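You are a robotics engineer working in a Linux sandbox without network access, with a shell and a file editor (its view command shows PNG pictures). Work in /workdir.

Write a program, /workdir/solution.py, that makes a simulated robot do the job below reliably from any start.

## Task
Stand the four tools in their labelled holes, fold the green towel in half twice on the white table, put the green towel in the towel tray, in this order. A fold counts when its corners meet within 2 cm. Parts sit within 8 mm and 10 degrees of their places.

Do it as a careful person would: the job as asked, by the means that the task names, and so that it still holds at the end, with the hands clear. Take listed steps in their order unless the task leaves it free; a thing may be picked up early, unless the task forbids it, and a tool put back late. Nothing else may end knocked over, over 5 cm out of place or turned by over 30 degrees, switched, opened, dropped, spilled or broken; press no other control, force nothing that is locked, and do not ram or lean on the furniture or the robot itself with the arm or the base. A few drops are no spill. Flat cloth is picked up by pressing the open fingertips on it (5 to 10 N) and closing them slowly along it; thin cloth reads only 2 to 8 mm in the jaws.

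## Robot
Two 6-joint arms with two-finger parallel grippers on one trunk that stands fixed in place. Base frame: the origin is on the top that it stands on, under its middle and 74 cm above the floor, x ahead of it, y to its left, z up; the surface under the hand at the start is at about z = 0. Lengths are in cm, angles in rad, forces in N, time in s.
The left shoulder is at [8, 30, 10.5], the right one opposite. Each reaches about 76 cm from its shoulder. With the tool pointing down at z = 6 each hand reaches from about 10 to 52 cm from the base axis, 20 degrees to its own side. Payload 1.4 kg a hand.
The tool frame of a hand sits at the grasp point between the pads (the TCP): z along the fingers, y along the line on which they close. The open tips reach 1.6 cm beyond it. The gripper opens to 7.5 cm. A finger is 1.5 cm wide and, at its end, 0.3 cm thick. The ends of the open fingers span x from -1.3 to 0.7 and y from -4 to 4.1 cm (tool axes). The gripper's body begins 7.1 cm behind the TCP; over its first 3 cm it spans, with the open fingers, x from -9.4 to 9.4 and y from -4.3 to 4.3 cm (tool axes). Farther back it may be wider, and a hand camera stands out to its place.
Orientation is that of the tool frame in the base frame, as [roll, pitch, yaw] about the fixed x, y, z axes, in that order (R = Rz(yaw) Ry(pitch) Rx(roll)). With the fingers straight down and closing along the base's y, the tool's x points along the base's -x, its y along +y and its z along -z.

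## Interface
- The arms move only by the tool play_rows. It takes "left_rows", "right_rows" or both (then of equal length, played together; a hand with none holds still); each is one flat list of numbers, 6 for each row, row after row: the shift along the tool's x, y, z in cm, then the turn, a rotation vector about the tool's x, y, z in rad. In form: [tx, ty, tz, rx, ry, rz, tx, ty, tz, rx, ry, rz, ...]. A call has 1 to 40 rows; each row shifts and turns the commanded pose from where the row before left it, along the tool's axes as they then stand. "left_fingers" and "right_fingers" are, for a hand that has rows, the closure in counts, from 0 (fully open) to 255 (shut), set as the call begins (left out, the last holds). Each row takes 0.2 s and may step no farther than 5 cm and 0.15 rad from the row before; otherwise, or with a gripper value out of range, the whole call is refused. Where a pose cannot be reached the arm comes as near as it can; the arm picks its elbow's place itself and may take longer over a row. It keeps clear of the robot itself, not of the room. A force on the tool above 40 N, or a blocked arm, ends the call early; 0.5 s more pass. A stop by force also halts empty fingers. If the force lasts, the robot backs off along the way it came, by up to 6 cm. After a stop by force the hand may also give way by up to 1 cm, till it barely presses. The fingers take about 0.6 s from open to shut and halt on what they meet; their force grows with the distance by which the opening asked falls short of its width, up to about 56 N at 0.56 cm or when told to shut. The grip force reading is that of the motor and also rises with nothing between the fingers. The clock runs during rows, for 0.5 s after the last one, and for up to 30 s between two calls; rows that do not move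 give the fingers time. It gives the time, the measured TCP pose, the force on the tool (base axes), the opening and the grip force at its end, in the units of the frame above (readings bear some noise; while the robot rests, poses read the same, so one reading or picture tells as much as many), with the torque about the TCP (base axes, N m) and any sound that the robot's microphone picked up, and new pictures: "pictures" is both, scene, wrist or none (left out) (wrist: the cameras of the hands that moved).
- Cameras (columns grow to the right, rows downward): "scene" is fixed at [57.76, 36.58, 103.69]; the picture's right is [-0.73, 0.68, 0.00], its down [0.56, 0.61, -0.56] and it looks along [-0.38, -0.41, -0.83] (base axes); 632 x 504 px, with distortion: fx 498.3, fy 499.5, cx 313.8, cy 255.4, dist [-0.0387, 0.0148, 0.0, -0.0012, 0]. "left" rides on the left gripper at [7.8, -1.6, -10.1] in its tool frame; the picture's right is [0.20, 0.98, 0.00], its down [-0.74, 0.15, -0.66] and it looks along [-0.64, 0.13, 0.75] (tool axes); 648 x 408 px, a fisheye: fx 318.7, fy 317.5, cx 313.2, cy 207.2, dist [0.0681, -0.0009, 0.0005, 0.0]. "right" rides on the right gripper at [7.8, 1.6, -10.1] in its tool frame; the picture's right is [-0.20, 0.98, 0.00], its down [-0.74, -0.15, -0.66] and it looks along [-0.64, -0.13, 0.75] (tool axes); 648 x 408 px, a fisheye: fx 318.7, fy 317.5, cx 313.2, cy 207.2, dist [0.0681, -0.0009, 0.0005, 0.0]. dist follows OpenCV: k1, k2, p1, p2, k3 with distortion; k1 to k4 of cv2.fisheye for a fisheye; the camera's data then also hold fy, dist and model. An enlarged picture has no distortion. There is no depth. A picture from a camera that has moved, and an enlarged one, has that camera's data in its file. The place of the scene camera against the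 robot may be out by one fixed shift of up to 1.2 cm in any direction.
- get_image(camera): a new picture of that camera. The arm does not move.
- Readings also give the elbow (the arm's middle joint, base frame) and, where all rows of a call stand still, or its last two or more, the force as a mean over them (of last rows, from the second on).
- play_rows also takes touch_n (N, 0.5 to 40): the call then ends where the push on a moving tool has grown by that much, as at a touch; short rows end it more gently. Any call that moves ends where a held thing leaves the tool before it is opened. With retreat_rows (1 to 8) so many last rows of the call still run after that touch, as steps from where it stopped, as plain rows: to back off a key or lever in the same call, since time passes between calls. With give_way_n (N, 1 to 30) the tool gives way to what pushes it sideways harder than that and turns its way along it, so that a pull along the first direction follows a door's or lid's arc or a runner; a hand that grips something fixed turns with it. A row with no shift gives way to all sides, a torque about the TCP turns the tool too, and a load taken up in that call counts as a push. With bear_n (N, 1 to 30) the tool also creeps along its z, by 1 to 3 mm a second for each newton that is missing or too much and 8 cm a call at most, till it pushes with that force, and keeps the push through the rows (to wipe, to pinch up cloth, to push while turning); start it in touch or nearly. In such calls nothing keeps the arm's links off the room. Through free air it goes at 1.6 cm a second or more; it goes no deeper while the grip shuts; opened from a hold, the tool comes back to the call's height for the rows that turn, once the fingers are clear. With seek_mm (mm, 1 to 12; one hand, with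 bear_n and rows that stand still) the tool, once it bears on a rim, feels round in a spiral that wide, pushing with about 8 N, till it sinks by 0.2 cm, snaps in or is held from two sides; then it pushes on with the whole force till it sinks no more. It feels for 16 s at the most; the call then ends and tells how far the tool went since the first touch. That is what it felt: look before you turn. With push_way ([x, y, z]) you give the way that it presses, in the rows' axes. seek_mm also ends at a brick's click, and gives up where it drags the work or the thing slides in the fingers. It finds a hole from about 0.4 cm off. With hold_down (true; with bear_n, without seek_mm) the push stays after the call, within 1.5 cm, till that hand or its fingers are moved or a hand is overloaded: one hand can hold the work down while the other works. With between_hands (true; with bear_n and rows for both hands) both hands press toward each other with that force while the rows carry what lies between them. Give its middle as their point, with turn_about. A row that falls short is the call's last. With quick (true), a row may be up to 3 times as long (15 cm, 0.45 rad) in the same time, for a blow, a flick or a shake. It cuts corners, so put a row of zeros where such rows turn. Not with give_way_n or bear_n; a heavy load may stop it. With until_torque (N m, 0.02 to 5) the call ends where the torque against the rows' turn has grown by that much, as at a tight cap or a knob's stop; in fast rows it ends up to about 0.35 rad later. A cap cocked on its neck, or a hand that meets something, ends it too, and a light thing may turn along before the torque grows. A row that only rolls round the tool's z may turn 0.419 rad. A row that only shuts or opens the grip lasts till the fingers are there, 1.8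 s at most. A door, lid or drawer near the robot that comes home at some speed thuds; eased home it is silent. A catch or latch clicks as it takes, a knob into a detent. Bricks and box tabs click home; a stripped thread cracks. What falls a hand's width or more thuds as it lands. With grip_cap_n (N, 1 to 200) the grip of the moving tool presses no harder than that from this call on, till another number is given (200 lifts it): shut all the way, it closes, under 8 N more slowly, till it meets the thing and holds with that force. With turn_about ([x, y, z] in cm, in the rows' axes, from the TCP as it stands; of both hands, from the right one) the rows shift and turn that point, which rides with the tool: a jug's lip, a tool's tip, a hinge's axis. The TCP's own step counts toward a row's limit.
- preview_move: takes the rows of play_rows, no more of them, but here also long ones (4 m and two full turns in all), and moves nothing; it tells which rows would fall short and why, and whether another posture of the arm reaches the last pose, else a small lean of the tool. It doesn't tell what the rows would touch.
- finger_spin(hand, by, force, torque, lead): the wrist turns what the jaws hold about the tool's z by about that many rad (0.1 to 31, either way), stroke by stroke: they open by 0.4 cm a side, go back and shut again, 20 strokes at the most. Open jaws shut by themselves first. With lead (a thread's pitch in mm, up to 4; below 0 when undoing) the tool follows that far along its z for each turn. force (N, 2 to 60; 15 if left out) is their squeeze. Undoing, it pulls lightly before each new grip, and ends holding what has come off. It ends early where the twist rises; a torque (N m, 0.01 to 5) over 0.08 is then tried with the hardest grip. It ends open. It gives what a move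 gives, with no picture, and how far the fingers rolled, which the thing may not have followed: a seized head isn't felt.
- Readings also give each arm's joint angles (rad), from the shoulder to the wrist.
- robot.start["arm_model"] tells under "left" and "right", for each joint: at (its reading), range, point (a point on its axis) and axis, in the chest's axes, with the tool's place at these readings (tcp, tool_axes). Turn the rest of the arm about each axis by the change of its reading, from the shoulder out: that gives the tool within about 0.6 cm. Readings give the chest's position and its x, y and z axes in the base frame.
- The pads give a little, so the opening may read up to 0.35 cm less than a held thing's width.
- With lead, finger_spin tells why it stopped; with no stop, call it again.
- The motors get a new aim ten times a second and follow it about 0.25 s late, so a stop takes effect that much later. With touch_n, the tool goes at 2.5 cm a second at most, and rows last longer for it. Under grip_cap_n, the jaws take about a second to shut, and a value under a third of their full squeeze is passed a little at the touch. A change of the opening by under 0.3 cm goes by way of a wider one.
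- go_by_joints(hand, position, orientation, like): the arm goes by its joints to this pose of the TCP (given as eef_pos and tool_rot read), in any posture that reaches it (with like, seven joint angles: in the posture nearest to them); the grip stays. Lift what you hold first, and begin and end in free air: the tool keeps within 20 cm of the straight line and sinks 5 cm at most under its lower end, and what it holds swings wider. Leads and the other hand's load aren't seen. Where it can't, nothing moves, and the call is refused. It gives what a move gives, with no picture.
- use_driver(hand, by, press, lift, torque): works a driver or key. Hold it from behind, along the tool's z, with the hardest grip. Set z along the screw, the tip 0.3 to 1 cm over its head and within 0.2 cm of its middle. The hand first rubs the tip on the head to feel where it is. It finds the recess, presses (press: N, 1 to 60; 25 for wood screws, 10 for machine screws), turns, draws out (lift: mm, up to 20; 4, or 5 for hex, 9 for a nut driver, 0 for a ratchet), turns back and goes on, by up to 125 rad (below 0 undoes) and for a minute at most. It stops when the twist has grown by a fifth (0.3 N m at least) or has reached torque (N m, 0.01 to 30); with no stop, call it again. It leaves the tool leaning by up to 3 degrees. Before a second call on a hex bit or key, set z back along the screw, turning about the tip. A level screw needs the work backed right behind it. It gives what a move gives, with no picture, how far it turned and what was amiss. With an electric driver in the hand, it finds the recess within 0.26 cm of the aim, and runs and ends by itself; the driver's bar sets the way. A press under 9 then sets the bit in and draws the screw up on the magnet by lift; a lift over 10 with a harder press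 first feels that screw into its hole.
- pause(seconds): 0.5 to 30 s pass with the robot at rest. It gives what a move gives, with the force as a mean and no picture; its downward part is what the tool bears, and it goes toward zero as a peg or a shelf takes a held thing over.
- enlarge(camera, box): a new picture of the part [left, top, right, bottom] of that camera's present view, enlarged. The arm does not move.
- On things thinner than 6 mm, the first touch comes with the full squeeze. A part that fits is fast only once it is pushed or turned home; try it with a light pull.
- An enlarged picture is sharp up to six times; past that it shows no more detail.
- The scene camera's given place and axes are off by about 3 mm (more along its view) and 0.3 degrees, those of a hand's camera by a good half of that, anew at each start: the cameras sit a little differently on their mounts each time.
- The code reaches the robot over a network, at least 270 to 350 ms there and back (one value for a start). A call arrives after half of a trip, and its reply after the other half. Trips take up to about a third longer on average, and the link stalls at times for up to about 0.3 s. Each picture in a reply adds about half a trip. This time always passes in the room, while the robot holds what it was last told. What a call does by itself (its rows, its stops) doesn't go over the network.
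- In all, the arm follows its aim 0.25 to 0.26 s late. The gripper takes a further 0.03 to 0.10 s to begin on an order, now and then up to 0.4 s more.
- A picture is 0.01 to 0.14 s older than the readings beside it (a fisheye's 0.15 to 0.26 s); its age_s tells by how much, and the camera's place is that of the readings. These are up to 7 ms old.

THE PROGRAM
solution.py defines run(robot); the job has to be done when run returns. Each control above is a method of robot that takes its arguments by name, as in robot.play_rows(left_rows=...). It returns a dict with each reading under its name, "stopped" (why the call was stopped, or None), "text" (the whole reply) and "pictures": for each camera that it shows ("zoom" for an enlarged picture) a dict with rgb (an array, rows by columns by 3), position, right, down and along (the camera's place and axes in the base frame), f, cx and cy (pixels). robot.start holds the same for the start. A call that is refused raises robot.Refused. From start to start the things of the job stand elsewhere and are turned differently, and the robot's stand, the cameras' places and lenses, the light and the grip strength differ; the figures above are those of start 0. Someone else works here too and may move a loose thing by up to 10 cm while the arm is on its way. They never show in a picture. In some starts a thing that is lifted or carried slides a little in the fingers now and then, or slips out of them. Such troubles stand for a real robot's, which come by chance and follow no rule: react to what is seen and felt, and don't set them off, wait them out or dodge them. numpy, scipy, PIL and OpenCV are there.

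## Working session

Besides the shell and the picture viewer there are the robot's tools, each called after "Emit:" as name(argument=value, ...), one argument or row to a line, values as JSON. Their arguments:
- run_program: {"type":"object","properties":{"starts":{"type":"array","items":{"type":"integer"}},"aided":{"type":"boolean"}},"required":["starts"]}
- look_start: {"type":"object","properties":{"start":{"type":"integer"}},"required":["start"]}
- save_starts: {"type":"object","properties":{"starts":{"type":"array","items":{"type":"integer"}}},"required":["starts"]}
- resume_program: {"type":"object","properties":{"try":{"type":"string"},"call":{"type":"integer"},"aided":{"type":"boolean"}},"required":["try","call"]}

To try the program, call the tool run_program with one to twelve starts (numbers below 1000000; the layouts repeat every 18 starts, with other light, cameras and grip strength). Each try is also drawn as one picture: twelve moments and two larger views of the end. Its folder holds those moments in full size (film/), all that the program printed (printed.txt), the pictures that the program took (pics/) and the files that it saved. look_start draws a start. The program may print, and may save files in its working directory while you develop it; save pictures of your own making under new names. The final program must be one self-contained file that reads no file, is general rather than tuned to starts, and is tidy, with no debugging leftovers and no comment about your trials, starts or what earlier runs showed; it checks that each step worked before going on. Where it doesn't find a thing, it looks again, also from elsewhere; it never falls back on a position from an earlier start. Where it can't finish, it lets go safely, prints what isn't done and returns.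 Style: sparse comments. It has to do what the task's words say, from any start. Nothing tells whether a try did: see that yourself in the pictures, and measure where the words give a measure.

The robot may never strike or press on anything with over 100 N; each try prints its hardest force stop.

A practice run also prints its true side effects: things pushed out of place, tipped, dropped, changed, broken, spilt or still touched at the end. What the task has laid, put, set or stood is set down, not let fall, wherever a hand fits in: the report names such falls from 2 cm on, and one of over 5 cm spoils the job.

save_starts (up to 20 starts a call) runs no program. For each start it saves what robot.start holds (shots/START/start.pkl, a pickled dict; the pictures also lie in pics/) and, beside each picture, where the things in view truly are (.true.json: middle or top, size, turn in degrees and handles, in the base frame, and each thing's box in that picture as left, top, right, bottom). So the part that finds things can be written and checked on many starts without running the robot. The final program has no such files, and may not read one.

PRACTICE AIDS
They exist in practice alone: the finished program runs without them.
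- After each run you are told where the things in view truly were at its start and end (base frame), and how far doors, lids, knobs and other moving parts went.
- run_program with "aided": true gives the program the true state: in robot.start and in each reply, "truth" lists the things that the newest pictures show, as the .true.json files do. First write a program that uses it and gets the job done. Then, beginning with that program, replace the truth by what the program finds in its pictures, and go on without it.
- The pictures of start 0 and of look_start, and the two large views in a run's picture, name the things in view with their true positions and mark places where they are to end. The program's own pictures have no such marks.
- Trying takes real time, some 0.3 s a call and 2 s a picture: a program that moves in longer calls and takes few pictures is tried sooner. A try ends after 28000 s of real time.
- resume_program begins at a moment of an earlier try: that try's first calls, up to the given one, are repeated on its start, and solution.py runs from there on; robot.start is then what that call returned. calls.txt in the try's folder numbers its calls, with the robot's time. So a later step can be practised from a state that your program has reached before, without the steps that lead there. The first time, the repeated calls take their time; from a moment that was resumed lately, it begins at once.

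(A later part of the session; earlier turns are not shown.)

```bash
cd /workdir && ls -la . src dev runs | head -120 && wc -l src/*.py
```

```text
.:
total 120
drwxr-xr-x  9 agent agent  4096 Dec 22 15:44 .
drwxr-xr-x 22 root  root   4096 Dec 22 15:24 ..
-rw-r--r--  1 agent agent   709 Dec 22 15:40 build.py
drwxr-xr-x  2 agent agent  4096 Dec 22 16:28 dev
-rw-r--r--  1 agent agent   713 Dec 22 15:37 m.py
-rw-r--r--  1 agent agent   908 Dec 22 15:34 mont.py
drwxr-xr-x  2 agent agent  4096 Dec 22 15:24 pics
drwxr-xr-x 16 agent agent  4096 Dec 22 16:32 runs
drwxr-xr-x 20 agent agent  4096 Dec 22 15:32 shots
-rw-r--r--  1 agent agent 65927 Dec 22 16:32 solution.py
drwxr-xr-x  2 agent agent  4096 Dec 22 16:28 src
drwxr-xr-x  3 agent agent  4096 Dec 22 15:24 start0
drwxr-xr-x  2 agent agent  4096 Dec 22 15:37 v

dev:
total 180
drwxr-xr-x 2 agent agent  4096 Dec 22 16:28 .
drwxr-xr-x 9 agent agent  4096 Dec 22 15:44 ..
-rw-r--r-- 1 agent agent 55546 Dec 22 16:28 _all.py
-rw-r--r-- 1 agent agent  1087 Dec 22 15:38 a1.py
-rw-r--r-- 1 agent agent  1750 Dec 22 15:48 a10.py
-rw-r--r-- 1 agent agent  1833 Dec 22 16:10 a11.py
-rw-r--r-- 1 agent agent   769 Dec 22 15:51 a12.py
-rw-r--r-- 1 agent agent   408 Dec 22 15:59 a13.py
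-rw-r--r-- 1 agent agent  1120 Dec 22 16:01 a14.py
-rw-r--r-- 1 agent agent  1117 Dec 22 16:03 a15.py
-rw-r--r-- 1 agent agent   644 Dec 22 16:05 a16.py
-rw-r--r-- 1 agent agent   428 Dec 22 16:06 a17.py
-rw-r--r-- 1 agent agent   928 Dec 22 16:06 a18.py
-rw-r--r-- 1 agent agent   746 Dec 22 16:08 a19.py
-rw-r--r-- 1 agent agent   719 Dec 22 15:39 a2.py
-rw-r--r-- 1 agent agent   432 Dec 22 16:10 a20.py
-rw-r--r-- 1 agent agent   785 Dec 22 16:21 a21.py
-rw-r--r-- 1 agent agent   887 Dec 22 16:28 a22.py
-rw-r--r-- 1 agent agent   456 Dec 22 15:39 a3.py
-rw-r--r-- 1 agent agent   918 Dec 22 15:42 a4.py
-rw-r--r-- 1 agent agent  1688 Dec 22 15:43 a5.py
-rw-r--r-- 1 agent agent   905 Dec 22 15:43 a6.py
-rw-r--r-- 1 agent agent   695 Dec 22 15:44 a7.py
-rw-r--r-- 1 agent agent  1089 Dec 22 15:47 a8.py
-rw-r--r-- 1 agent agent  1653 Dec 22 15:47 a9.py
-rw-r--r-- 1 agent agent  1212 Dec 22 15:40 e1.py
-rw-r--r-- 1 agent agent  1438 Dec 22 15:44 e2.py
-rw-r--r-- 1 agent agent   513 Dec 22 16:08 e3.py
-rw-r--r-- 1 agent agent  1024 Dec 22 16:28 e4.py
-rw-r--r-- 1 agent agent   792 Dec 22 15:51 ed.py
-rw-r--r-- 1 agent agent  3676 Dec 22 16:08 lib.py
-rw-r--r-- 1 agent agent  2225 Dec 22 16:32 log.py

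runs:
total 64
drwxr-xr-x 16 agent agent 4096 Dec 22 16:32 .
drwxr-xr-x  9 agent agent 4096 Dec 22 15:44 ..
drwxr-xr-x  4 agent agent 4096 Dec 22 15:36 002_start4
drwxr-xr-x  4 agent agent 4096 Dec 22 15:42 003_start4
drwxr-xr-x  4 agent agent 4096 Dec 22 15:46 004_start1
drwxr-xr-x  4 agent agent 4096 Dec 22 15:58 005_start4
drwxr-xr-x  4 agent agent 4096 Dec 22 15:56 005_start7
drwxr-xr-x  4 agent agent 4096 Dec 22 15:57 005_start9
drwxr-xr-x  4 agent agent 4096 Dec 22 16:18 006_start13
drwxr-xr-x  4 agent agent 4096 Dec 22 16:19 006_start3
drwxr-xr-x  4 agent agent 4096 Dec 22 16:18 006_start4
drwxr-xr-x  4 agent agent 4096 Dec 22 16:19 006_start7
drwxr-xr-x  4 agent agent 4096 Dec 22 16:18 006_start8
drwxr-xr-x  4 agent agent 4096 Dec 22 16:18 006_start9
drwxr-xr-x  3 agent agent 4096 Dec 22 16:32 007_start4
drwxr-xr-x  4 agent agent 4096 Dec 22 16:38 008_start4

src:
total 84
drwxr-xr-x 2 agent agent  4096 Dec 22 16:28 .
drwxr-xr-x 9 agent agent  4096 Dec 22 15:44 ..
-rw-r--r-- 1 agent agent   938 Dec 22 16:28 00_head.py
-rw-r--r-- 1 agent agent  3670 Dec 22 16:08 10_camera.py
-rw-r--r-- 1 agent agent  2190 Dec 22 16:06 12_colour.py
-rw-r--r-- 1 agent agent  4324 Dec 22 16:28 20_arm.py
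-rw-r--r-- 1 agent agent  3929 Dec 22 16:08 22_fit.py
-rw-r--r-- 1 agent agent  5610 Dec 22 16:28 24_room.py
-rw-r--r-- 1 agent agent  7004 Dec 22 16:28 30_rig.py
-rw-r--r-- 1 agent agent  7758 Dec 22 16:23 40_things.py
-rw-r--r-- 1 agent agent 20115 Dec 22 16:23 50_tools.py
-rw-r--r-- 1 agent agent  3106 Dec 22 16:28 60_cloth.py
-rw-r--r-- 1 agent agent  3840 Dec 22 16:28 70_hands.py
   53 src/00_head.py
   90 src/10_camera.py
   64 src/12_colour.py
   96 src/20_arm.py
   84 src/22_fit.py
  118 src/24_room.py
  143 src/30_rig.py
  146 src/40_things.py
  375 src/50_tools.py
   62 src/60_cloth.py
   83 src/70_hands.py
 1314 total
```

```bash
cd /workdir && cat src/00_head.py src/10_camera.py src/12_colour.py src/20_arm.py
```

```text
from itertools import product, takewhile

import numpy as np
import cv2
from scipy import ndimage
from scipy.optimize import least_squares
from scipy.spatial.distance import cdist
from scipy.spatial.transform import Rotation

UP = np.array([0.0, 0.0, 1.0])


class Failed(Exception):
    pass


def vec(*values):
    return np.array(values, float)


def norm(v):
    return float(np.linalg.norm(v))


def unit(v):
    v = np.asarray(v, float)
    return v / np.maximum(np.linalg.norm(v, axis=-1, keepdims=True), 1e-9)


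def at(xy, z):
    return vec(xy[0], xy[1], z)


def heading(angle):
    return vec(np.cos(angle), np.sin(angle), 0)


def bearing(v):
    return float(np.arctan2(v[1], v[0]))


def wrap(angle, period=2 * np.pi):
    return (angle + period / 2) % period - period / 2


def turn(rotvec):
    return cv2.Rodrigues(np.asarray(rotvec, float))[0]


def rotvec(matrix):
    return Rotation.from_matrix(matrix).as_rotvec()


class View:
    """A picture together with the camera that took it."""

    def __init__(self, picture):
        self.rgb = picture["rgb"]
        self.pos = np.array(picture["position"], float)
        axes = np.column_stack([picture[k] for k in ("right", "down", "along")])
        self.rot = turn(rotvec(axes))
        self.focal = vec(picture["f"], picture.get("fy", picture["f"]))
        self.centre = vec(picture["cx"], picture["cy"])
        self.dist = np.array(picture.get("dist", np.zeros(5)), float)
        self.fisheye = picture.get("model") == "fisheye"
        self.size = vec(self.rgb.shape[1], self.rgb.shape[0])
        self.hsv = None
        self.blind = np.zeros(self.rgb.shape[:2], bool)

    def bend(self, xy):
        r2 = (xy ** 2).sum(-1, keepdims=True)
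        k1, k2, p1, p2, k3 = self.dist
        x, y = xy[..., :1], xy[..., 1:]
        skew = np.concatenate([2 * p1 * x * y + p2 * (r2 + 2 * x * x), p1 * (r2 + 2 * y * y) + 2 * p2 * x * y], -1)
        return xy * (1 + r2 * (k1 + r2 * (k2 + r2 * k3))) + skew

    def fisheye_gain(self, angle):
        return 1 + sum(k * angle ** (2 * i + 2) for i, k in enumerate(self.dist))

    def project(self, points):
        c = (np.asarray(points, float) - self.pos) @ self.rot
        if self.fisheye:
            r = np.maximum(np.linalg.norm(c[..., :2], axis=-1, keepdims=True), 1e-9)
            angle = np.arctan2(r, c[..., 2:])
            xy = c[..., :2] / r * angle * self.fisheye_gain(angle)
        else:
            xy = self.bend(c[..., :2] / np.maximum(c[..., 2:], 1e-3))
        return xy * self.focal + self.centre

    def rays(self, pixels):
        seen = (np.asarray(pixels, float) - self.centre) / self.focal
        if self.fisheye:
            angle = r = np.maximum(np.linalg.norm(seen, axis=-1, keepdims=True), 1e-9)
            for _ in range(8):
                angle = r / self.fisheye_gain(angle)
            c = np.concatenate([seen / r * np.sin(angle), np.cos(angle)], -1)
        else:
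            xy = seen
            for _ in range(6):
                xy = xy + seen - self.bend(xy)
            c = unit(np.concatenate([xy, np.ones_like(xy[..., :1])], -1))
        return c @ self.rot.T

    def on_level(self, pixels, z=0.0):
        d = self.rays(pixels)
        return self.pos + d * (z - self.pos[2]) / np.minimum(d[..., 2:], -1e-3)

    def scale(self, point):
        """Pixels per cm at the point."""
        return self.focal[0] / norm(point - self.pos)

    def shows(self, pixels, margin=0):
        return np.all((pixels >= margin) & (pixels <= self.size - 1 - margin), -1)

    def covered_by(self, points):
        mask = np.zeros(self.rgb.shape[:2], np.uint8)
        hull = cv2.convexHull(np.round(np.clip(self.project(points), -5000, 5000)).astype(np.int32))
        return cv2.fillConvexPoly(mask, hull, 1) > 0


class Map:
    """A level grid over the table; rows run along x, columns along y."""

    def __init__(self, low, high, cell):
        self.low, self.cell = np.asarray(low, float)[:2], cell
        axes = [np.arange(self.low[i], high[i], cell) for i in (0, 1)]
        self.xy = np.stack(np.meshgrid(*axes, indexing="ij"), -1)

    def cells(self, xy):
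        return (np.asarray(xy, float)[..., :2] - self.low) / self.cell

    def picture(self, view, z=0.0, image=None):
        pixels = view.project(np.dstack([self.xy, np.full(self.xy.shape[:2], z)]))
        return sample(view.rgb if image is None else image, pixels)


def sample(image, pixels):
    pixels = np.asarray(pixels, np.float32)
    if pixels.ndim == 2:
        return sample(image, pixels[None])[0]
    return cv2.remap(image, pixels, None, cv2.INTER_LINEAR)


# Hue from, hue to (degrees) and least saturation.
COLOURS = {"red": (-14, 11, 0.5), "orange": (13, 31, 0.5), "green": (78, 138, 0.28), "teal": (158, 198, 0.4),
           "blue": (205, 250, 0.16), "purple": (256, 300, 0.25)}


def balanced(rgb):
    """The picture without its colour cast, judged by its bright, pale pixels."""
    pixels = rgb[::4, ::4].reshape(-1, 3).astype(np.float32)
    top, low = pixels.max(1), pixels.min(1)
    pale = pixels[(top < 250) & (top > 70) & (low > 0.68 * top) & (pixels[:, 2] < 1.12 * pixels[:, 1])]
    white = np.median(pale[pale.sum(1) >= np.median(pale.sum(1))], 0) if len(pale) > 200 else np.ones(3)
    return (rgb * (white.mean() / white / 255)).astype(np.float32)


def hsv_of(view):
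    if view.hsv is None:
        view.hsv = cv2.split(cv2.cvtColor(cv2.GaussianBlur(balanced(view.rgb), (0, 0), 0.6), cv2.COLOR_RGB2HSV))
    return view.hsv


def colour_mask(view, colour, strictness=1.0):
    hue, saturation, value = hsv_of(view)
    low, high, least = COLOURS[colour]
    slack = 20 * (1 - strictness)
    mask = (hue - low + slack) % 360 < high - low + 2 * slack
    return opened(mask & (saturation > least * strictness) & (saturation * value > 0.045 * strictness), 1)


def disc(radius):
    return cv2.getStructuringElement(cv2.MORPH_ELLIPSE, (2 * int(radius) + 1,) * 2)


def grown(mask, radius):
    return cv2.dilate(mask.astype(np.uint8), disc(radius)) > 0


def shrunk(mask, radius):
    return cv2.erode(mask.astype(np.uint8), disc(radius)) > 0


def opened(mask, radius):
    return grown(shrunk(mask, radius), radius)


def closed(mask, radius):
    return shrunk(grown(mask, radius), radius)


def blobs(mask, least=1):
    """The mask's connected parts, largest first."""
    _, labels, stats, _ = cv2.connectedComponentsWithStats(mask.astype(np.uint8))
    areas = stats[1:, cv2.CC_STAT_AREA]
    return [labels == i + 1 for i in np.argsort(-areas)[:30] if areas[i] >= least]


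def outline(mask):
    contours, _ = cv2.findContours(mask.astype(np.uint8), cv2.RETR_EXTERNAL, cv2.CHAIN_APPROX_NONE)
    return np.vstack(contours)[:, 0].astype(float)


def pixels_of(mask):
    return np.argwhere(mask)[:, ::-1].astype(float)


class Pose:
    def __init__(self, pos, rot):
        self.pos, self.rot = np.array(pos, float), np.array(rot, float)

    def moved(self, shift):
        return Pose(self.pos + shift, self.rot)

    def raised(self, height):
        return self.moved(UP * height)

    def turned(self, rotation, about):
        return Pose(about + rotation @ (self.pos - about), rotation @ self.rot)

    def to_world(self, points):
        return np.asarray(points, float) @ self.rot.T + self.pos

    def to_local(self, points):
        return (np.asarray(points, float) - self.pos) @ self.rot

    def toward(self, other, part):
        swing = turn(part * rotvec(self.rot.T @ other.rot))
        return Pose(self.pos + part * (other.pos - self.pos), self.rot @ swing)

    def angle_to(self, other):
        return float(np.arccos(np.clip((np.sum(self.rot * other.rot) - 1) / 2, -1, 1)))


def pointing(yaw, tilt=0.0):
    """Fingers down and tipped forward by tilt, the hand camera looking along yaw."""
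    return turn(UP * yaw) @ turn([0, -tilt, 0]) @ np.diag([-1.0, 1.0, -1.0])


class Kinematics:
    """Joints: base yaw, shoulder, elbow and wrist pitch, wrist yaw, roll."""

    UPPER_ARM, FOREARM, FOREARM_BEND, WRIST = 26.4, np.hypot(24.5, 6.0), np.arctan2(6.0, 24.5), 7.4
    SHOULDER = vec(2.0, 10.5)
    WRIST_TO_TCP = vec(4.4, 0.0, 16.63)
    LEVEL_TOOL = np.array([[0.0, 0, 1], [0, 1, 0], [-1, 0, 0]])
    USED = [0, 1, 3, 4, 5, 6]
    ZERO = vec(0, 0, np.pi / 2, 0, np.pi / 2, 0)

    def __init__(self, model):
        self.base = at(model["point"][0], 0.0)
        side = np.sign(model["axis"][0][2])
        self.sign = vec(side, 1, 1, 1, side, side)
        self.low, self.high = np.sort([self.from_reading(end) for end in np.transpose(model["range"])], 0)

    def from_reading(self, angles):
        return (np.asarray(angles, float)[self.USED] - self.ZERO) * self.sign

    def chain(self, q):
        """Shoulder, elbow, wrist pitch joint and wrist centre."""
        slopes = [np.pi / 2 - q[1], self.FOREARM_BEND - q[1] - q[2], -q[1] - q[2] - q[3]]
        links = vec(self.UPPER_ARM, self.FOREARM, self.WRIST)[:, None] * np.c_[np.cos(slopes), np.sin(slopes)]
        plane = np.cumsum(np.vstack([self.SHOULDER, links]), 0)
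        return self.base + plane[:, :1] * heading(q[0]) + plane[:, 1:] * UP

    def forward(self, q):
        rot = turn(UP * q[0]) @ turn([0, sum(q[1:4]), 0]) @ turn(-UP * q[4]) @ turn([q[5], 0, 0]) @ self.LEVEL_TOOL
        return Pose(self.chain(q)[-1] + rot @ self.WRIST_TO_TCP, rot)

    def inverse(self, pose):
        wrist = pose.pos - pose.rot @ self.WRIST_TO_TCP - self.base
        yaw = bearing(wrist)
        m = turn(-UP * yaw) @ pose.rot @ self.LEVEL_TOOL.T
        pitch = np.arctan2(-m[2, 0], m[0, 0])
        reach = vec(norm(wrist[:2]), wrist[2]) - self.SHOULDER - self.WRIST * vec(np.cos(pitch), -np.sin(pitch))
        a, b, c = self.UPPER_ARM, self.FOREARM, norm(reach)
        if not 3 < c < a + b:
            return None
        shoulder = np.pi / 2 - bearing(reach) - np.arccos((a * a + c * c - b * b) / (2 * a * c))
        elbow = np.pi / 2 + self.FOREARM_BEND - np.arccos((a * a + b * b - c * c) / (2 * a * b))
        return vec(yaw, shoulder, elbow, pitch - shoulder - elbow, -np.arcsin(np.clip(m[1, 0], -1, 1)),
                   np.arctan2(-m[1, 2], m[1, 1]))

    def margin(self, pose):
        """Radians left to the nearest joint limit; below zero the pose is out of reach."""
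        q = self.inverse(pose)
        return -1.0 if q is None else float(min((q - self.low).min(), (self.high - q).min()))

    def eased(self, pose, spare=0.05, pivot=(0, 0, 0)):
        """The pose, tipped outward just enough to be within reach."""
        axis = np.cross(heading(bearing(pose.to_world(-self.WRIST_TO_TCP) - self.base)), UP)
        for angle in np.arange(0, 1.9, 0.035):
            tipped = pose.turned(turn(axis * angle), pose.to_world(pivot))
            if self.margin(tipped) >= spare:
                return tipped
        return None

    def sweep(self, start, goal):
        """Poses along the straight way of the joints, both ends included."""
        count = int(max(norm(goal.pos - start.pos) / 2.0, start.angle_to(goal) / 0.1)) + 2
        return [self.forward(q) for q in np.linspace(self.inverse(start), self.inverse(goal), count)]
```

```bash
cd /workdir && cat src/24_room.py src/30_rig.py
```

```text
FULL_OPENING = 7.5
TABLE_LOW, TABLE_HIGH = vec(-19, -63.5), vec(50, 35.5)
# Finger plate outline in the tool frame: x, z and thickness.
FINGER = np.array([[0.6, 1.6, 0.3], [-0.9, 1.6, 0.3], [-2.4, 0, 0.6], [-4.2, -2, 1.2], [-6.6, -4, 1.9],
                   [-9.5, -5.3, 2.4], [-9.5, -6.8, 2.4], [0.7, -6.8, 2.4], [0.7, -5.3, 2.4], [0.6, -0.5, 0.7]])
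PALM = box_corners([-4.4, 0, -7.3], [5.1, 4.3, 1.1])


def finger_points(opening, side, plate=FINGER):
    x, z, thickness = plate.T
    return np.vstack([np.c_[x, side * (opening / 2 + outer * thickness), z] for outer in (0, 1)])


def hand_balls(arm, opening):
    """Centres and radii of balls that outline the hand, in the tool frame."""
    rim = np.vstack([np.linspace(a, b, 4)[1:] for a, b in zip(FINGER, np.roll(FINGER, 1, 0))])
    plate = np.vstack([rim, [[-1, -1, 0.9], [-1.5, -3, 1.6], [-3.5, -3.5, 1.8], [-2, -5, 2.3], [-5, -5, 2.3]]])
    palm = np.array([[x, y, -7.3] for x in np.linspace(-8.4, -0.4, 5) for y in np.linspace(-3.2, 3.2, 4)])
    camera = vec(8.6, 1.7 * arm.sign[0], -10.7)
    parts = [(finger_points(opening, 1, plate), 0), (finger_points(opening, -1, plate), 0), (palm, 1.1),
             (np.linspace([-4.4, 0, -10], [-4.4, 0, -17], 3), 3.5), (np.linspace([-1, 0, -11.8], camera, 6), 0.6),
             (camera[None], 1.9)]
    return np.vstack([p for p, _ in parts]), np.concatenate([np.full(len(p), r) for p, r in parts])


def link_balls(arm, joints):
    shoulder, elbow, pitch, wrist = arm.chain(joints)
    motor = wrist + 5.8 * turn(UP * joints[0]) @ turn([0, sum(joints[1:4]), 0]) @ UP
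    centres = np.vstack([np.linspace(shoulder, elbow, 6), np.linspace(elbow, pitch, 6)[1:], wrist, motor])
    return centres, vec(4.5, 4, 4, 4, 4, 5.5, 5.5, 5, 4, 4, 4.3, 3.8, 4.5)


def all_balls(arm, pose):
    hand, links = hand_balls(arm, arm.opening), link_balls(arm, arm.inverse(pose))
    return np.vstack([pose.to_world(hand[0]), links[0]]), np.r_[hand[1], links[1]]


def from_segment(points, a, b):
    along = np.clip((points - a) @ (b - a) / max((b - a) @ (b - a), 1e-9), 0, 1)
    return np.linalg.norm(points - a - along[..., None] * (b - a), axis=-1)


def rod(a, b, radius):
    return lambda points: from_segment(points, np.asarray(a, float), np.asarray(b, float)) - radius


def block(pose, corners):
    middle, half = corners.mean(0), np.ptp(corners, axis=0) / 2

    def distance(points):
        out = abs(pose.to_local(points) - middle) - half
        return np.linalg.norm(np.maximum(out, 0), axis=-1) + np.minimum(out.max(-1), 0)
    return distance


def walls(points):
    return (points[..., :2] - TABLE_LOW).min(-1) + 0.5


def on_table(points, margin=0.0):
    return np.all((points[..., :2] > TABLE_LOW + margin) & (points[..., :2] < TABLE_HIGH - margin), -1)


class Space:
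    """The room that an arm, with what it holds, has among the obstacles."""

    def __init__(self, arm, obstacles=(), opening=FULL_OPENING, load=None):
        self.arm = arm
        self.obstacles = [walls, rod([0, 0, 0], [0, 0, 90], 3.0), rod([0, 0, 0], [0, 0, 5], 5.0), *obstacles]
        self.centres, self.radii = hand_balls(arm, opening)
        self.bulky = self.centres[:, 2] < -3
        if load is not None:
            self.centres, self.radii = np.vstack([self.centres, load[0]]), np.r_[self.radii, load[1]]
            self.bulky = np.r_[self.bulky, np.zeros(len(load[1]), bool)]

    def room(self, pose):
        arm = self.arm
        if arm.margin(pose) < 0:
            return -9.0
        hand, joints = pose.to_world(self.centres), arm.inverse(pose)
        links, radii = link_balls(arm, joints)
        points = np.vstack([hand, links])
        outside = np.min([obstacle(points) for obstacle in self.obstacles], 0) - np.r_[self.radii, radii]
        own = np.minimum(rod(arm.base, arm.base + 10 * UP, 5.0)(hand), rod(*arm.chain(joints)[:2], 5.3)(hand))
        return float(min(outside.min(), 2 * (own - self.radii).min(), (hand[:, 2] - self.radii)[self.bulky].min()))

    def route(self, goal, wanted=2.0):
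        """Up, across by the joints and down again, no higher or wider than needed."""
        arm, best = self.arm, (-9.0, None)
        start = arm.forward(np.clip(arm.joints, arm.low + 0.002, arm.high - 0.002))
        ends = [(end, max(self.room(end), 0.3)) for end in (start, goal)]

        def spare(pose):
            needs = [room + 0.15 * norm((pose.pos - end.pos)[:2]) for end, room in ends]
            return self.room(pose) - min(wanted, *needs)

        def column(end):
            poses = [end] + [arm.eased(end.raised(height)) for height in range(3, 22, 3)]
            return list(takewhile(lambda pose: pose is end or pose is not None and spare(pose) > -0.3, poses))

        rise, fall = column(start), column(goal)
        for up, down, out in sorted(product(range(len(rise)), range(len(fall)), (0, 2, 4, -2)), key=norm):
            middle = (arm.inverse(rise[up]) + arm.inverse(fall[down])) / 2
            via = arm.forward(middle + 0.1 * out * vec(0, 1, -1, 0, 0, 0))
            if spare(via) < best[0]:
                continue
            across = arm.sweep(rise[up], via)[1:] + arm.sweep(via, fall[down])[1:-1]
            least = min(map(spare, across))
            if least > best[0] + 0.1:
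                best = least, rise[1:up + 1] + across + fall[down::-1]
            if least > -0.1:
                break
        note("route", up, down, out, best[0])
        if best[1] is None or min(map(self.room, best[1][1:-1]), default=1) < min(0.1, self.room(start)):
            raise Failed(f"no clear way for the {arm.name} hand")
        return best[1]


class Arm(Kinematics):
    def __init__(self, name, start):
        super().__init__(start["arm_model"][name])
        self.name = name
        self.read(start)

    def read(self, reply):
        if self.name + "_eef_pos" not in reply:
            return
        rot = Rotation.from_euler("xyz", reply[self.name + "_tool_rot"]).as_matrix()
        self.pose = Pose(reply[self.name + "_eef_pos"], rot)
        self.joints = self.from_reading(reply[self.name + "_joint angles"])
        self.force = np.array(reply.get(self.name + "_mean force", reply[self.name + "_ft_force"]), float)
        self.opening = reply[self.name + "_gripper_width"]


class Rig:
    """The robot, with moves given as poses in the base frame."""

    def __init__(self, robot):
        self.robot = robot
        self.left, self.right = Arm("left", robot.start), Arm("right", robot.start)
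        self.arms = (self.left, self.right)
        self.scene = View(robot.start["pictures"]["scene"])

    def call(self, control, **arguments):
        reply = getattr(self.robot, control)(**arguments)
        for arm in self.arms:
            arm.read(reply)
        return reply

    def move(self, paths, step=3.0, swing=0.13, jaws=None, rest=0, **options):
        """Plays one list of poses for each moving arm, at most step cm and swing rad a row."""
        poses = {arm: [arm.pose] for arm in paths}
        for goals in zip(*paths.values()):
            legs = [(poses[arm], poses[arm][-1], goal) for arm, goal in zip(paths, goals)]
            count = int(max(max(norm(b.pos - a.pos) / step, a.angle_to(b) / swing) for _, a, b in legs)) + 1
            for track, a, b in legs:
                track.extend(a.toward(b, (i + 1) / count) for i in range(count))
        rows = {arm: [[*a.to_local(b.pos), *rotvec(a.rot.T @ b.rot)] for a, b in zip(track, track[1:])]
                + [[0.0] * 6] * rest for arm, track in poses.items()}
        for first in range(0, len(next(iter(rows.values()))), 40):
            for arm in paths:
                options[arm.name + "_rows"] = np.round(rows[arm][first:first + 40], 5).ravel().tolist()
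                if jaws is not None:
                    options[arm.name + "_fingers"] = int(round(255 * (1 - jaws / FULL_OPENING)))
            reply = self.call("play_rows", **options)
            if reply["stopped"]:
                break
        return reply

    def go(self, arm, *poses, **options):
        return self.move({arm: poses}, **options)

    def settle(self, goals, within=0.08):
        """Takes up the lag of the soft joints."""
        for _ in range(3):
            if max(norm(arm.pose.pos - goal.pos) for arm, goal in goals.items()) > within:
                self.move({arm: [goal] for arm, goal in goals.items()})

    def travel(self, space, goal, **options):
        for _ in range(2):
            reply = self.go(space.arm, *space.route(goal), **options)
            if reply["stopped"]:
                raise Failed(reply["stopped"].split(";")[0])
            if norm(space.arm.pose.pos - goal.pos) < 1.5:
                return
        raise Failed(f"the {space.arm.name} hand did not arrive")

    def hides(self, arm, pose, points):
        """The share of the points that the arm would hide from the scene camera."""
        centres, radii = all_balls(arm, pose)
        return np.mean([(from_segment(centres, point, self.scene.pos) - radii).min() < 1.5 for point in points])

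    def stand_aside(self, arm, points, obstacles=()):
        """Folds the arm up over its base if that shows the scene camera more of the points."""
        space = Space(arm, obstacles, arm.opening)
        folded = [Pose(arm.base + 15 * heading(yaw) + 18 * UP, pointing(yaw, 0.33)) for yaw in np.linspace(-2, 2, 21)]
        poses = [arm.pose] + [pose for pose in folded if space.room(pose) > 2]
        goal = min(poses, key=lambda pose: self.hides(arm, pose, points) + 0.0003 * norm(pose.pos - arm.pose.pos))
        if goal is not arm.pose:
            self.travel(space, goal, step=4.0)

    def hand_view(self, arm):
        view = View(self.call("get_image", camera=arm.name)["pictures"][arm.name])
        view.blind = grown(hand_outline(view, arm), 5)
        return view

    def scene_view(self):
        view = View(self.call("get_image", camera="scene")["pictures"]["scene"])
        view.pos, view.rot = self.scene.pos, self.scene.rot
        return view

    def zoom(self, points):
        """An enlarged scene picture that holds these points."""
        pixels = np.clip(self.scene.project(points), 0, self.scene.size - 1)
        box = [*np.floor(pixels.min(0)), *np.ceil(pixels.max(0))]
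        view = View(self.call("enlarge", camera="scene", box=[int(v) for v in box])["pictures"]["zoom"])
        view.pos, view.rot = self.scene.pos, self.scene.rot
        hidden = np.zeros(view.blind.shape, np.uint8)
        for arm in self.arms:
            hidden |= grown(hand_outline(view, arm), view.scale(arm.pose.pos))
            for centre, radius in zip(*all_balls(arm, arm.pose)):
                pixel = np.clip(view.project(centre), -9000, 9000).astype(int)
                cv2.circle(hidden, pixel.tolist(), int((radius + 1) * view.scale(centre)), 1, -1)
        view.blind = hidden > 0
        return view

    def calibrate_scene(self):
        """Corrects the scene camera's place by the arms' drilled base plates."""
        view = self.scene_view()
        sightings = [(arm.base, plate_pixel(view, arm.base)) for arm in self.arms]
        pos, rot = view.pos, view.rot

        def errors(x):
            view.pos, view.rot = pos + 0.7 * x[:3], turn(0.004 * x[3:]) @ rot
            return np.concatenate([x] + [(view.project(base) - seen) / 0.4 for base, seen in sightings
                                         if seen is not None])
        errors(least_squares(errors, np.zeros(6)).x)
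        note("scene shift", view.pos - pos, [s is not None for _, s in sightings])
        self.scene = view


def hand_outline(view, arm):
    parts = [finger_points(arm.opening, 1), finger_points(arm.opening, -1), PALM]
    return np.any([view.covered_by(arm.pose.to_world(part)) for part in parts], 0)


def plate_pixel(view, base):
    def band(image):
        image = image.astype(np.float32)
        return cv2.GaussianBlur(image, (0, 0), 1.5) - cv2.GaussianBlur(image, (0, 0), 4)

    area, slack = Map(base - [8, 14.5, 0], base + [8, 14.5, 0], 0.1), 30
    x, y = np.moveaxis(abs(area.xy - base[:2]), -1, 0)
    light = (x > 3.5) | (y > 10) | (np.hypot(x - 2, abs(y - 7) - 2) < 0.3)
    pattern = (band(light) * (y > 4.3))[slack:-slack, slack:-slack]
    inside = shrunk(area.picture(view, image=np.ones(view.rgb.shape[:2], np.uint8)), 8)
    seen = np.clip(band(np.log(area.picture(view).mean(2) + 10)), -0.2, 0.2) * inside
    _, score, _, (column, row) = cv2.minMaxLoc(cv2.matchTemplate(seen, pattern, cv2.TM_CCORR) / (pattern ** 2).sum())
    return view.project(base + vec(row - slack, column - slack, 0) * area.cell) if score > 0.15 else None
```

```bash
cd /workdir && cat src/60_cloth.py src/70_hands.py dev/e4.py dev/log.py
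```

```text
TOWEL_SHORT, TOWEL_LONG = 28.0, 39.0
TOWEL_DIAGONAL = np.hypot(TOWEL_SHORT, TOWEL_LONG)
TABLE = Map(TABLE_LOW, TABLE_HIGH + [3, 0], 0.2)


def green_in(view):
    return (grown(colour_mask(view, "green"), 3) & colour_mask(view, "green", 0.8)).astype(np.float32)


class Corner:
    def __init__(self, pos, inward, angle, index):
        self.pos, self.inward, self.angle, self.index = pos, inward, angle, index

    def inset(self, distance):
        return self.pos + distance * self.inward


class Shape:
    """The towel's outline on the table."""

    def __init__(self, mask):
        self.mask = mask
        self.area = mask.sum() * TABLE.cell ** 2
        self.middle = at(TABLE.xy[mask].mean(0), 0)
        rim = ndimage.gaussian_filter1d(TABLE.low + outline(mask)[:, ::-1] * TABLE.cell, 1.0, axis=0, mode="wrap")
        run = np.r_[0, np.cumsum(np.linalg.norm(np.diff(rim, axis=0), axis=1))]
        steps = np.arange(0, run[-1], 0.2)
        self.rim = np.c_[np.interp(steps, run, rim[:, 0]), np.interp(steps, run, rim[:, 1]), 0 * steps]

    def corners(self, widest=2.4):
        """The outline's outward bends, each with the angle between its sides."""
        before, after = (unit(np.roll(self.rim, steps, 0) - self.rim) for steps in (18, -18))
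        angles = np.arccos(np.clip((before * after).sum(1), -1, 1))
        sharpest = np.flatnonzero((angles == ndimage.minimum_filter1d(angles, 25, mode="wrap")) & (angles < widest))
        found = [Corner(self.rim[i], unit(before[i] + after[i]), angles[i], i) for i in sharpest]
        return [corner for corner in found if self.covers(corner.inset(0.7))]

    def covers(self, point):
        return bool(ndimage.map_coordinates(self.mask, TABLE.cells(point)[:, None], order=0)[0])

    def offset_in(self, view, point, level, slack=2.5):
        """How far off the outline around the point appears in a hand's picture, or None if it looks different."""
        near = Map(point - 4 - slack, point + 4 + slack, 0.1)
        margin = int(slack / near.cell)
        known = near.picture(view, level, (~view.blind).astype(np.float32))
        seen = (2 * near.picture(view, level, green_in(view)) - 1) * known
        expected = 2 * sample(self.mask.astype(np.float32), TABLE.cells(near.xy)[..., ::-1]) - 1
        weight = np.exp(-((near.xy - point[:2]) ** 2).sum(-1) / 18).astype(np.float32)
        inner = np.s_[margin:-margin, margin:-margin]
        match = cv2.matchTemplate(seen, (expected * weight)[inner], cv2.TM_CCORR)
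        match /= cv2.matchTemplate(known, weight[inner], cv2.TM_CCORR) + 1
        shifts = (np.moveaxis(np.indices(match.shape), 0, -1) - margin) * near.cell
        best = np.unravel_index(np.argmax(match - 0.003 * (shifts ** 2).sum(-1)), match.shape)
        note("match", shifts[best], match[best])
        return at(shifts[best], 0) if match[best] > 0.75 and abs(shifts[best]).max() < slack - 0.15 else None


def find_towel(view):
    found = blobs(closed(TABLE.picture(view, 0.2, green_in(view)) > 0.5, 1), 40 / TABLE.cell ** 2)
    return Shape(ndimage.binary_fill_holes(found[0])) if found else None


TIP = vec(0.2, 0, 1.6)


def tip_of(arm):
    return arm.pose.to_world(TIP)


def reaching(arm, point, yaw=None, tilt=0.0):
    """The hand with its fingertips at the point, tipped outward as far as it has to be."""
    rot = pointing(bearing(point - arm.base) if yaw is None else yaw, tilt)
    pose = arm.eased(Pose(point - rot @ TIP, rot), 0.06, TIP)
    if pose is None:
        raise Failed(f"the {arm.name} hand cannot reach far enough")
    return pose


class Hands:
    """Pinches, moves and releases cloth."""

    def __init__(self, rig, obstacles):
        self.rig, self.obstacles = rig, obstacles
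        self.levels = dict.fromkeys(rig.arms, 0.0)

    def around(self, arm):
        other = self.rig.left if arm is self.rig.right else self.rig.right
        centres, radii = all_balls(other, other.pose)
        return self.obstacles + [lambda points: (cdist(points, centres) - radii).min(1) - 1.0]

    def hover(self, arm, pose, jaws):
        self.rig.travel(Space(arm, self.around(arm), max(jaws, arm.opening)), pose, jaws=jaws, rest=1)

    def pinch(self, arm, shape, point, yaw=None, tilt=0.0, jaws=3.0, press=6):
        rig = self.rig
        rot = reaching(arm, point + 4 * UP, yaw, tilt).rot

        def at_height(spot, height):
            return Pose(at(spot, self.levels[arm] + height) - rot @ TIP, rot)

        self.hover(arm, at_height(point, 4), jaws)
        view = rig.hand_view(arm)
        for attempt in range(2):
            offset = shape.offset_in(view, point, self.levels[arm] + 0.1)
            if offset is None:
                raise Failed("the towel is no longer as it was")
            if attempt and norm((tip_of(arm) - point - offset)[:2]) < 0.3:
                break
            if attempt:
                rig.go(arm, arm.pose.raised(1.0), step=0.6)
            rig.go(arm, at_height(point + offset, 1.0), step=1.2)
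            rig.settle({arm: at_height(point + offset, 1.0)}, 0.15)
            rig.go(arm, at_height(point + offset, -2.5), step=0.4, touch_n=3)
            self.levels[arm] = tip_of(arm)[2]
            note("touch", arm.name, tip_of(arm) - point - offset, arm.force)
        rig.go(arm, arm.pose, rest=4, bear_n=press)
        rig.go(arm, arm.pose, rest=6, bear_n=press, jaws=0, grip_cap_n=200)
        note("pinched", arm.name, arm.opening, tip_of(arm) - point - offset, arm.force, towel_truth())
        return offset

    def carry(self, tracks, step=2.0, **options):
        """Moves the fingertips through the points, in step with each other."""
        starts = {arm: [tip_of(arm), *points] for arm, points in tracks.items()}
        paths = {arm: [] for arm in tracks}
        for leg in range(len(next(iter(tracks.values())))):
            count = int(max(norm(points[leg + 1] - points[leg]) for points in starts.values()) / step) + 1
            for arm, points in starts.items():
                paths[arm] += [reaching(arm, point) for point in np.linspace(*points[leg:leg + 2], count + 1)[1:]]
        reply = self.rig.move(paths, step=1.5 * step, **options)
        note("carried", [(tip_of(arm), arm.opening, arm.force) for arm in tracks], towel_truth())
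        if reply["stopped"]:
            raise Failed(reply["stopped"].split(";")[0])

    def release(self, *arms, jaws=3.0):
        self.rig.move({arm: [arm.pose] for arm in arms}, jaws=jaws, rest=2)
        self.carry({arm: [tip_of(arm) + 6 * UP] for arm in arms})

    def look(self):
        spots = [at(spot, 0) for spot in Map([18, -54], [50, 6], 5.0).xy.reshape(-1, 2)]
        for arm in self.rig.arms:
            self.rig.stand_aside(arm, spots, self.around(arm))
        shape = find_towel(self.rig.zoom(box_corners([30, -22, 0], [22, 36, 0])))
        return find_towel(self.rig.zoom(box_corners((shape.rim.max(0) + shape.rim.min(0)) / 2, np.ptp(shape.rim, axis=0) / 2 + [3, 3, 0])))


def run(robot):
    rig = dev_setup(robot); L, R = rig.arms; H = Hands(rig, RACK_DEV)
    for i in range(3):
        s = H.look(); cs = s.corners(); note(s.area, [(c.pos[:2], round(np.degrees(c.angle))) for c in cs])
        if i and np.ptp(s.rim[:, 1]) > 44: break
        c = max(cs, key=lambda c: c.pos[1])
        H.pinch(R, s, c.inset(2.2))
        H.carry({R: [tip_of(R) + 12 * UP, vec(35, -2, 52)]}, rest=3)
        H.carry({R: [vec(35, -52, 1.0)]})
        H.release(R)
    a, c = min(cs, key=lambda c: c.pos[1]), max(cs, key=lambda c: c.pos[1])
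    H.pinch(R, s, a.inset(2.2)); H.pinch(L, s, c.inset(2.2))
    d = norm(a.pos - c.pos) - 4.4
    H.carry({L: [tip_of(L) + 10 * UP, vec(26, -1, 27)], R: [tip_of(R) + 10 * UP, vec(26, -1 - d, 27)]}, rest=3)
    rig.zoom(box_corners([26, -23, 14], [8, 28, 16]))
    H.carry({L: [vec(47, -1, 0.8)], R: [vec(47, -1 - d, 0.8)]})
    H.release(L, R)
    s = H.look(); cs = s.corners(); note(s.area, [(c.pos[:2], round(np.degrees(c.angle))) for c in cs])
    rig.scene_view()
import pickle as _pk, time as _tm, os as _os, traceback as _tb
np.set_printoptions(precision=2, suppress=True, linewidth=200)
TRUTH = {}
class Logged:
    def __init__(self, robot):
        self._r = robot; self.start = robot.start; self.Refused = robot.Refused; self.n = 0
        self.f = open('log.pkl', 'wb'); self._put('start', {}, robot.start); self.clock = 0
    def _put(self, name, kw, r):
        for t in r.get('truth') or []: TRUTH[t['name']] = t
        self.clock = r.get('clock', getattr(self, 'clock', 0))
        rr = dict(r)
        rr['pictures'] = {c: {**p, 'rgb': cv2.imencode('.png', p['rgb'], [cv2.IMWRITE_PNG_COMPRESSION, 1])[1]} for c, p in (r.get('pictures') or {}).items()}
        _pk.dump((self.n, name, kw, rr), self.f); self.f.flush()
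    def __getattr__(self, name):
        def f(**kw):
            self.n += 1
            r = getattr(self._r, name)(**kw)
            self._put(name, kw, r)
            short = [l for l in r['text'].split('\n') if 'out of reach' in l or 'sound' in l or 'left the' in l]
            if (r['stopped'] and 'touch_n' not in kw) or short: print('   !', self.n, r['stopped'], short)
            return r
        return f
def note(*a):
    print('[%d %.0fs]' % (ROBOT.n, ROBOT.clock), *[round(float(x), 3) if isinstance(x, (float, np.floating)) else x for x in a])
def towel_truth():
    t = TRUTH.get('green towel')
    return (t['own_corners'], t['lies_open'], t['top_z']) if t else None
def truth_of(tool):
    for k, t in TRUTH.items():
        if tool.name in k: return t['centre'], t['tilt'], t['foot_top_z'][0]
def dev_setup(robot):
    if 'scene' not in robot.start['pictures']: robot.start['pictures'] = robot.get_image(camera='scene')['pictures']
    rig = Rig(robot)
    if robot.start['clock'] < 1: rig.move({a: [a.eased(a.pose.raised(h)) for h in (3, 6)] for a in rig.arms})
    for a in rig.arms:
        if a.opening > 1.5: rig.stand_aside(a, [a.base + [x, y, 0] for x in (-3, 3) for y in (-9, -6, 6, 9)])
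    rig.calibrate_scene()
    return rig
RACK_DEV = [rod([15.5, y, 0], [15.5, y, h], r) for y, h, r in ((-53.2, 10.5, 1.8), (-48.4, 8.5, 1.3), (-43.8, 7, 1), (-39.3, 12.6, 1.2))] + [block(Pose([15.5, -46.45, 0], np.eye(3)), RACK_SOLIDS[1][0])]
```

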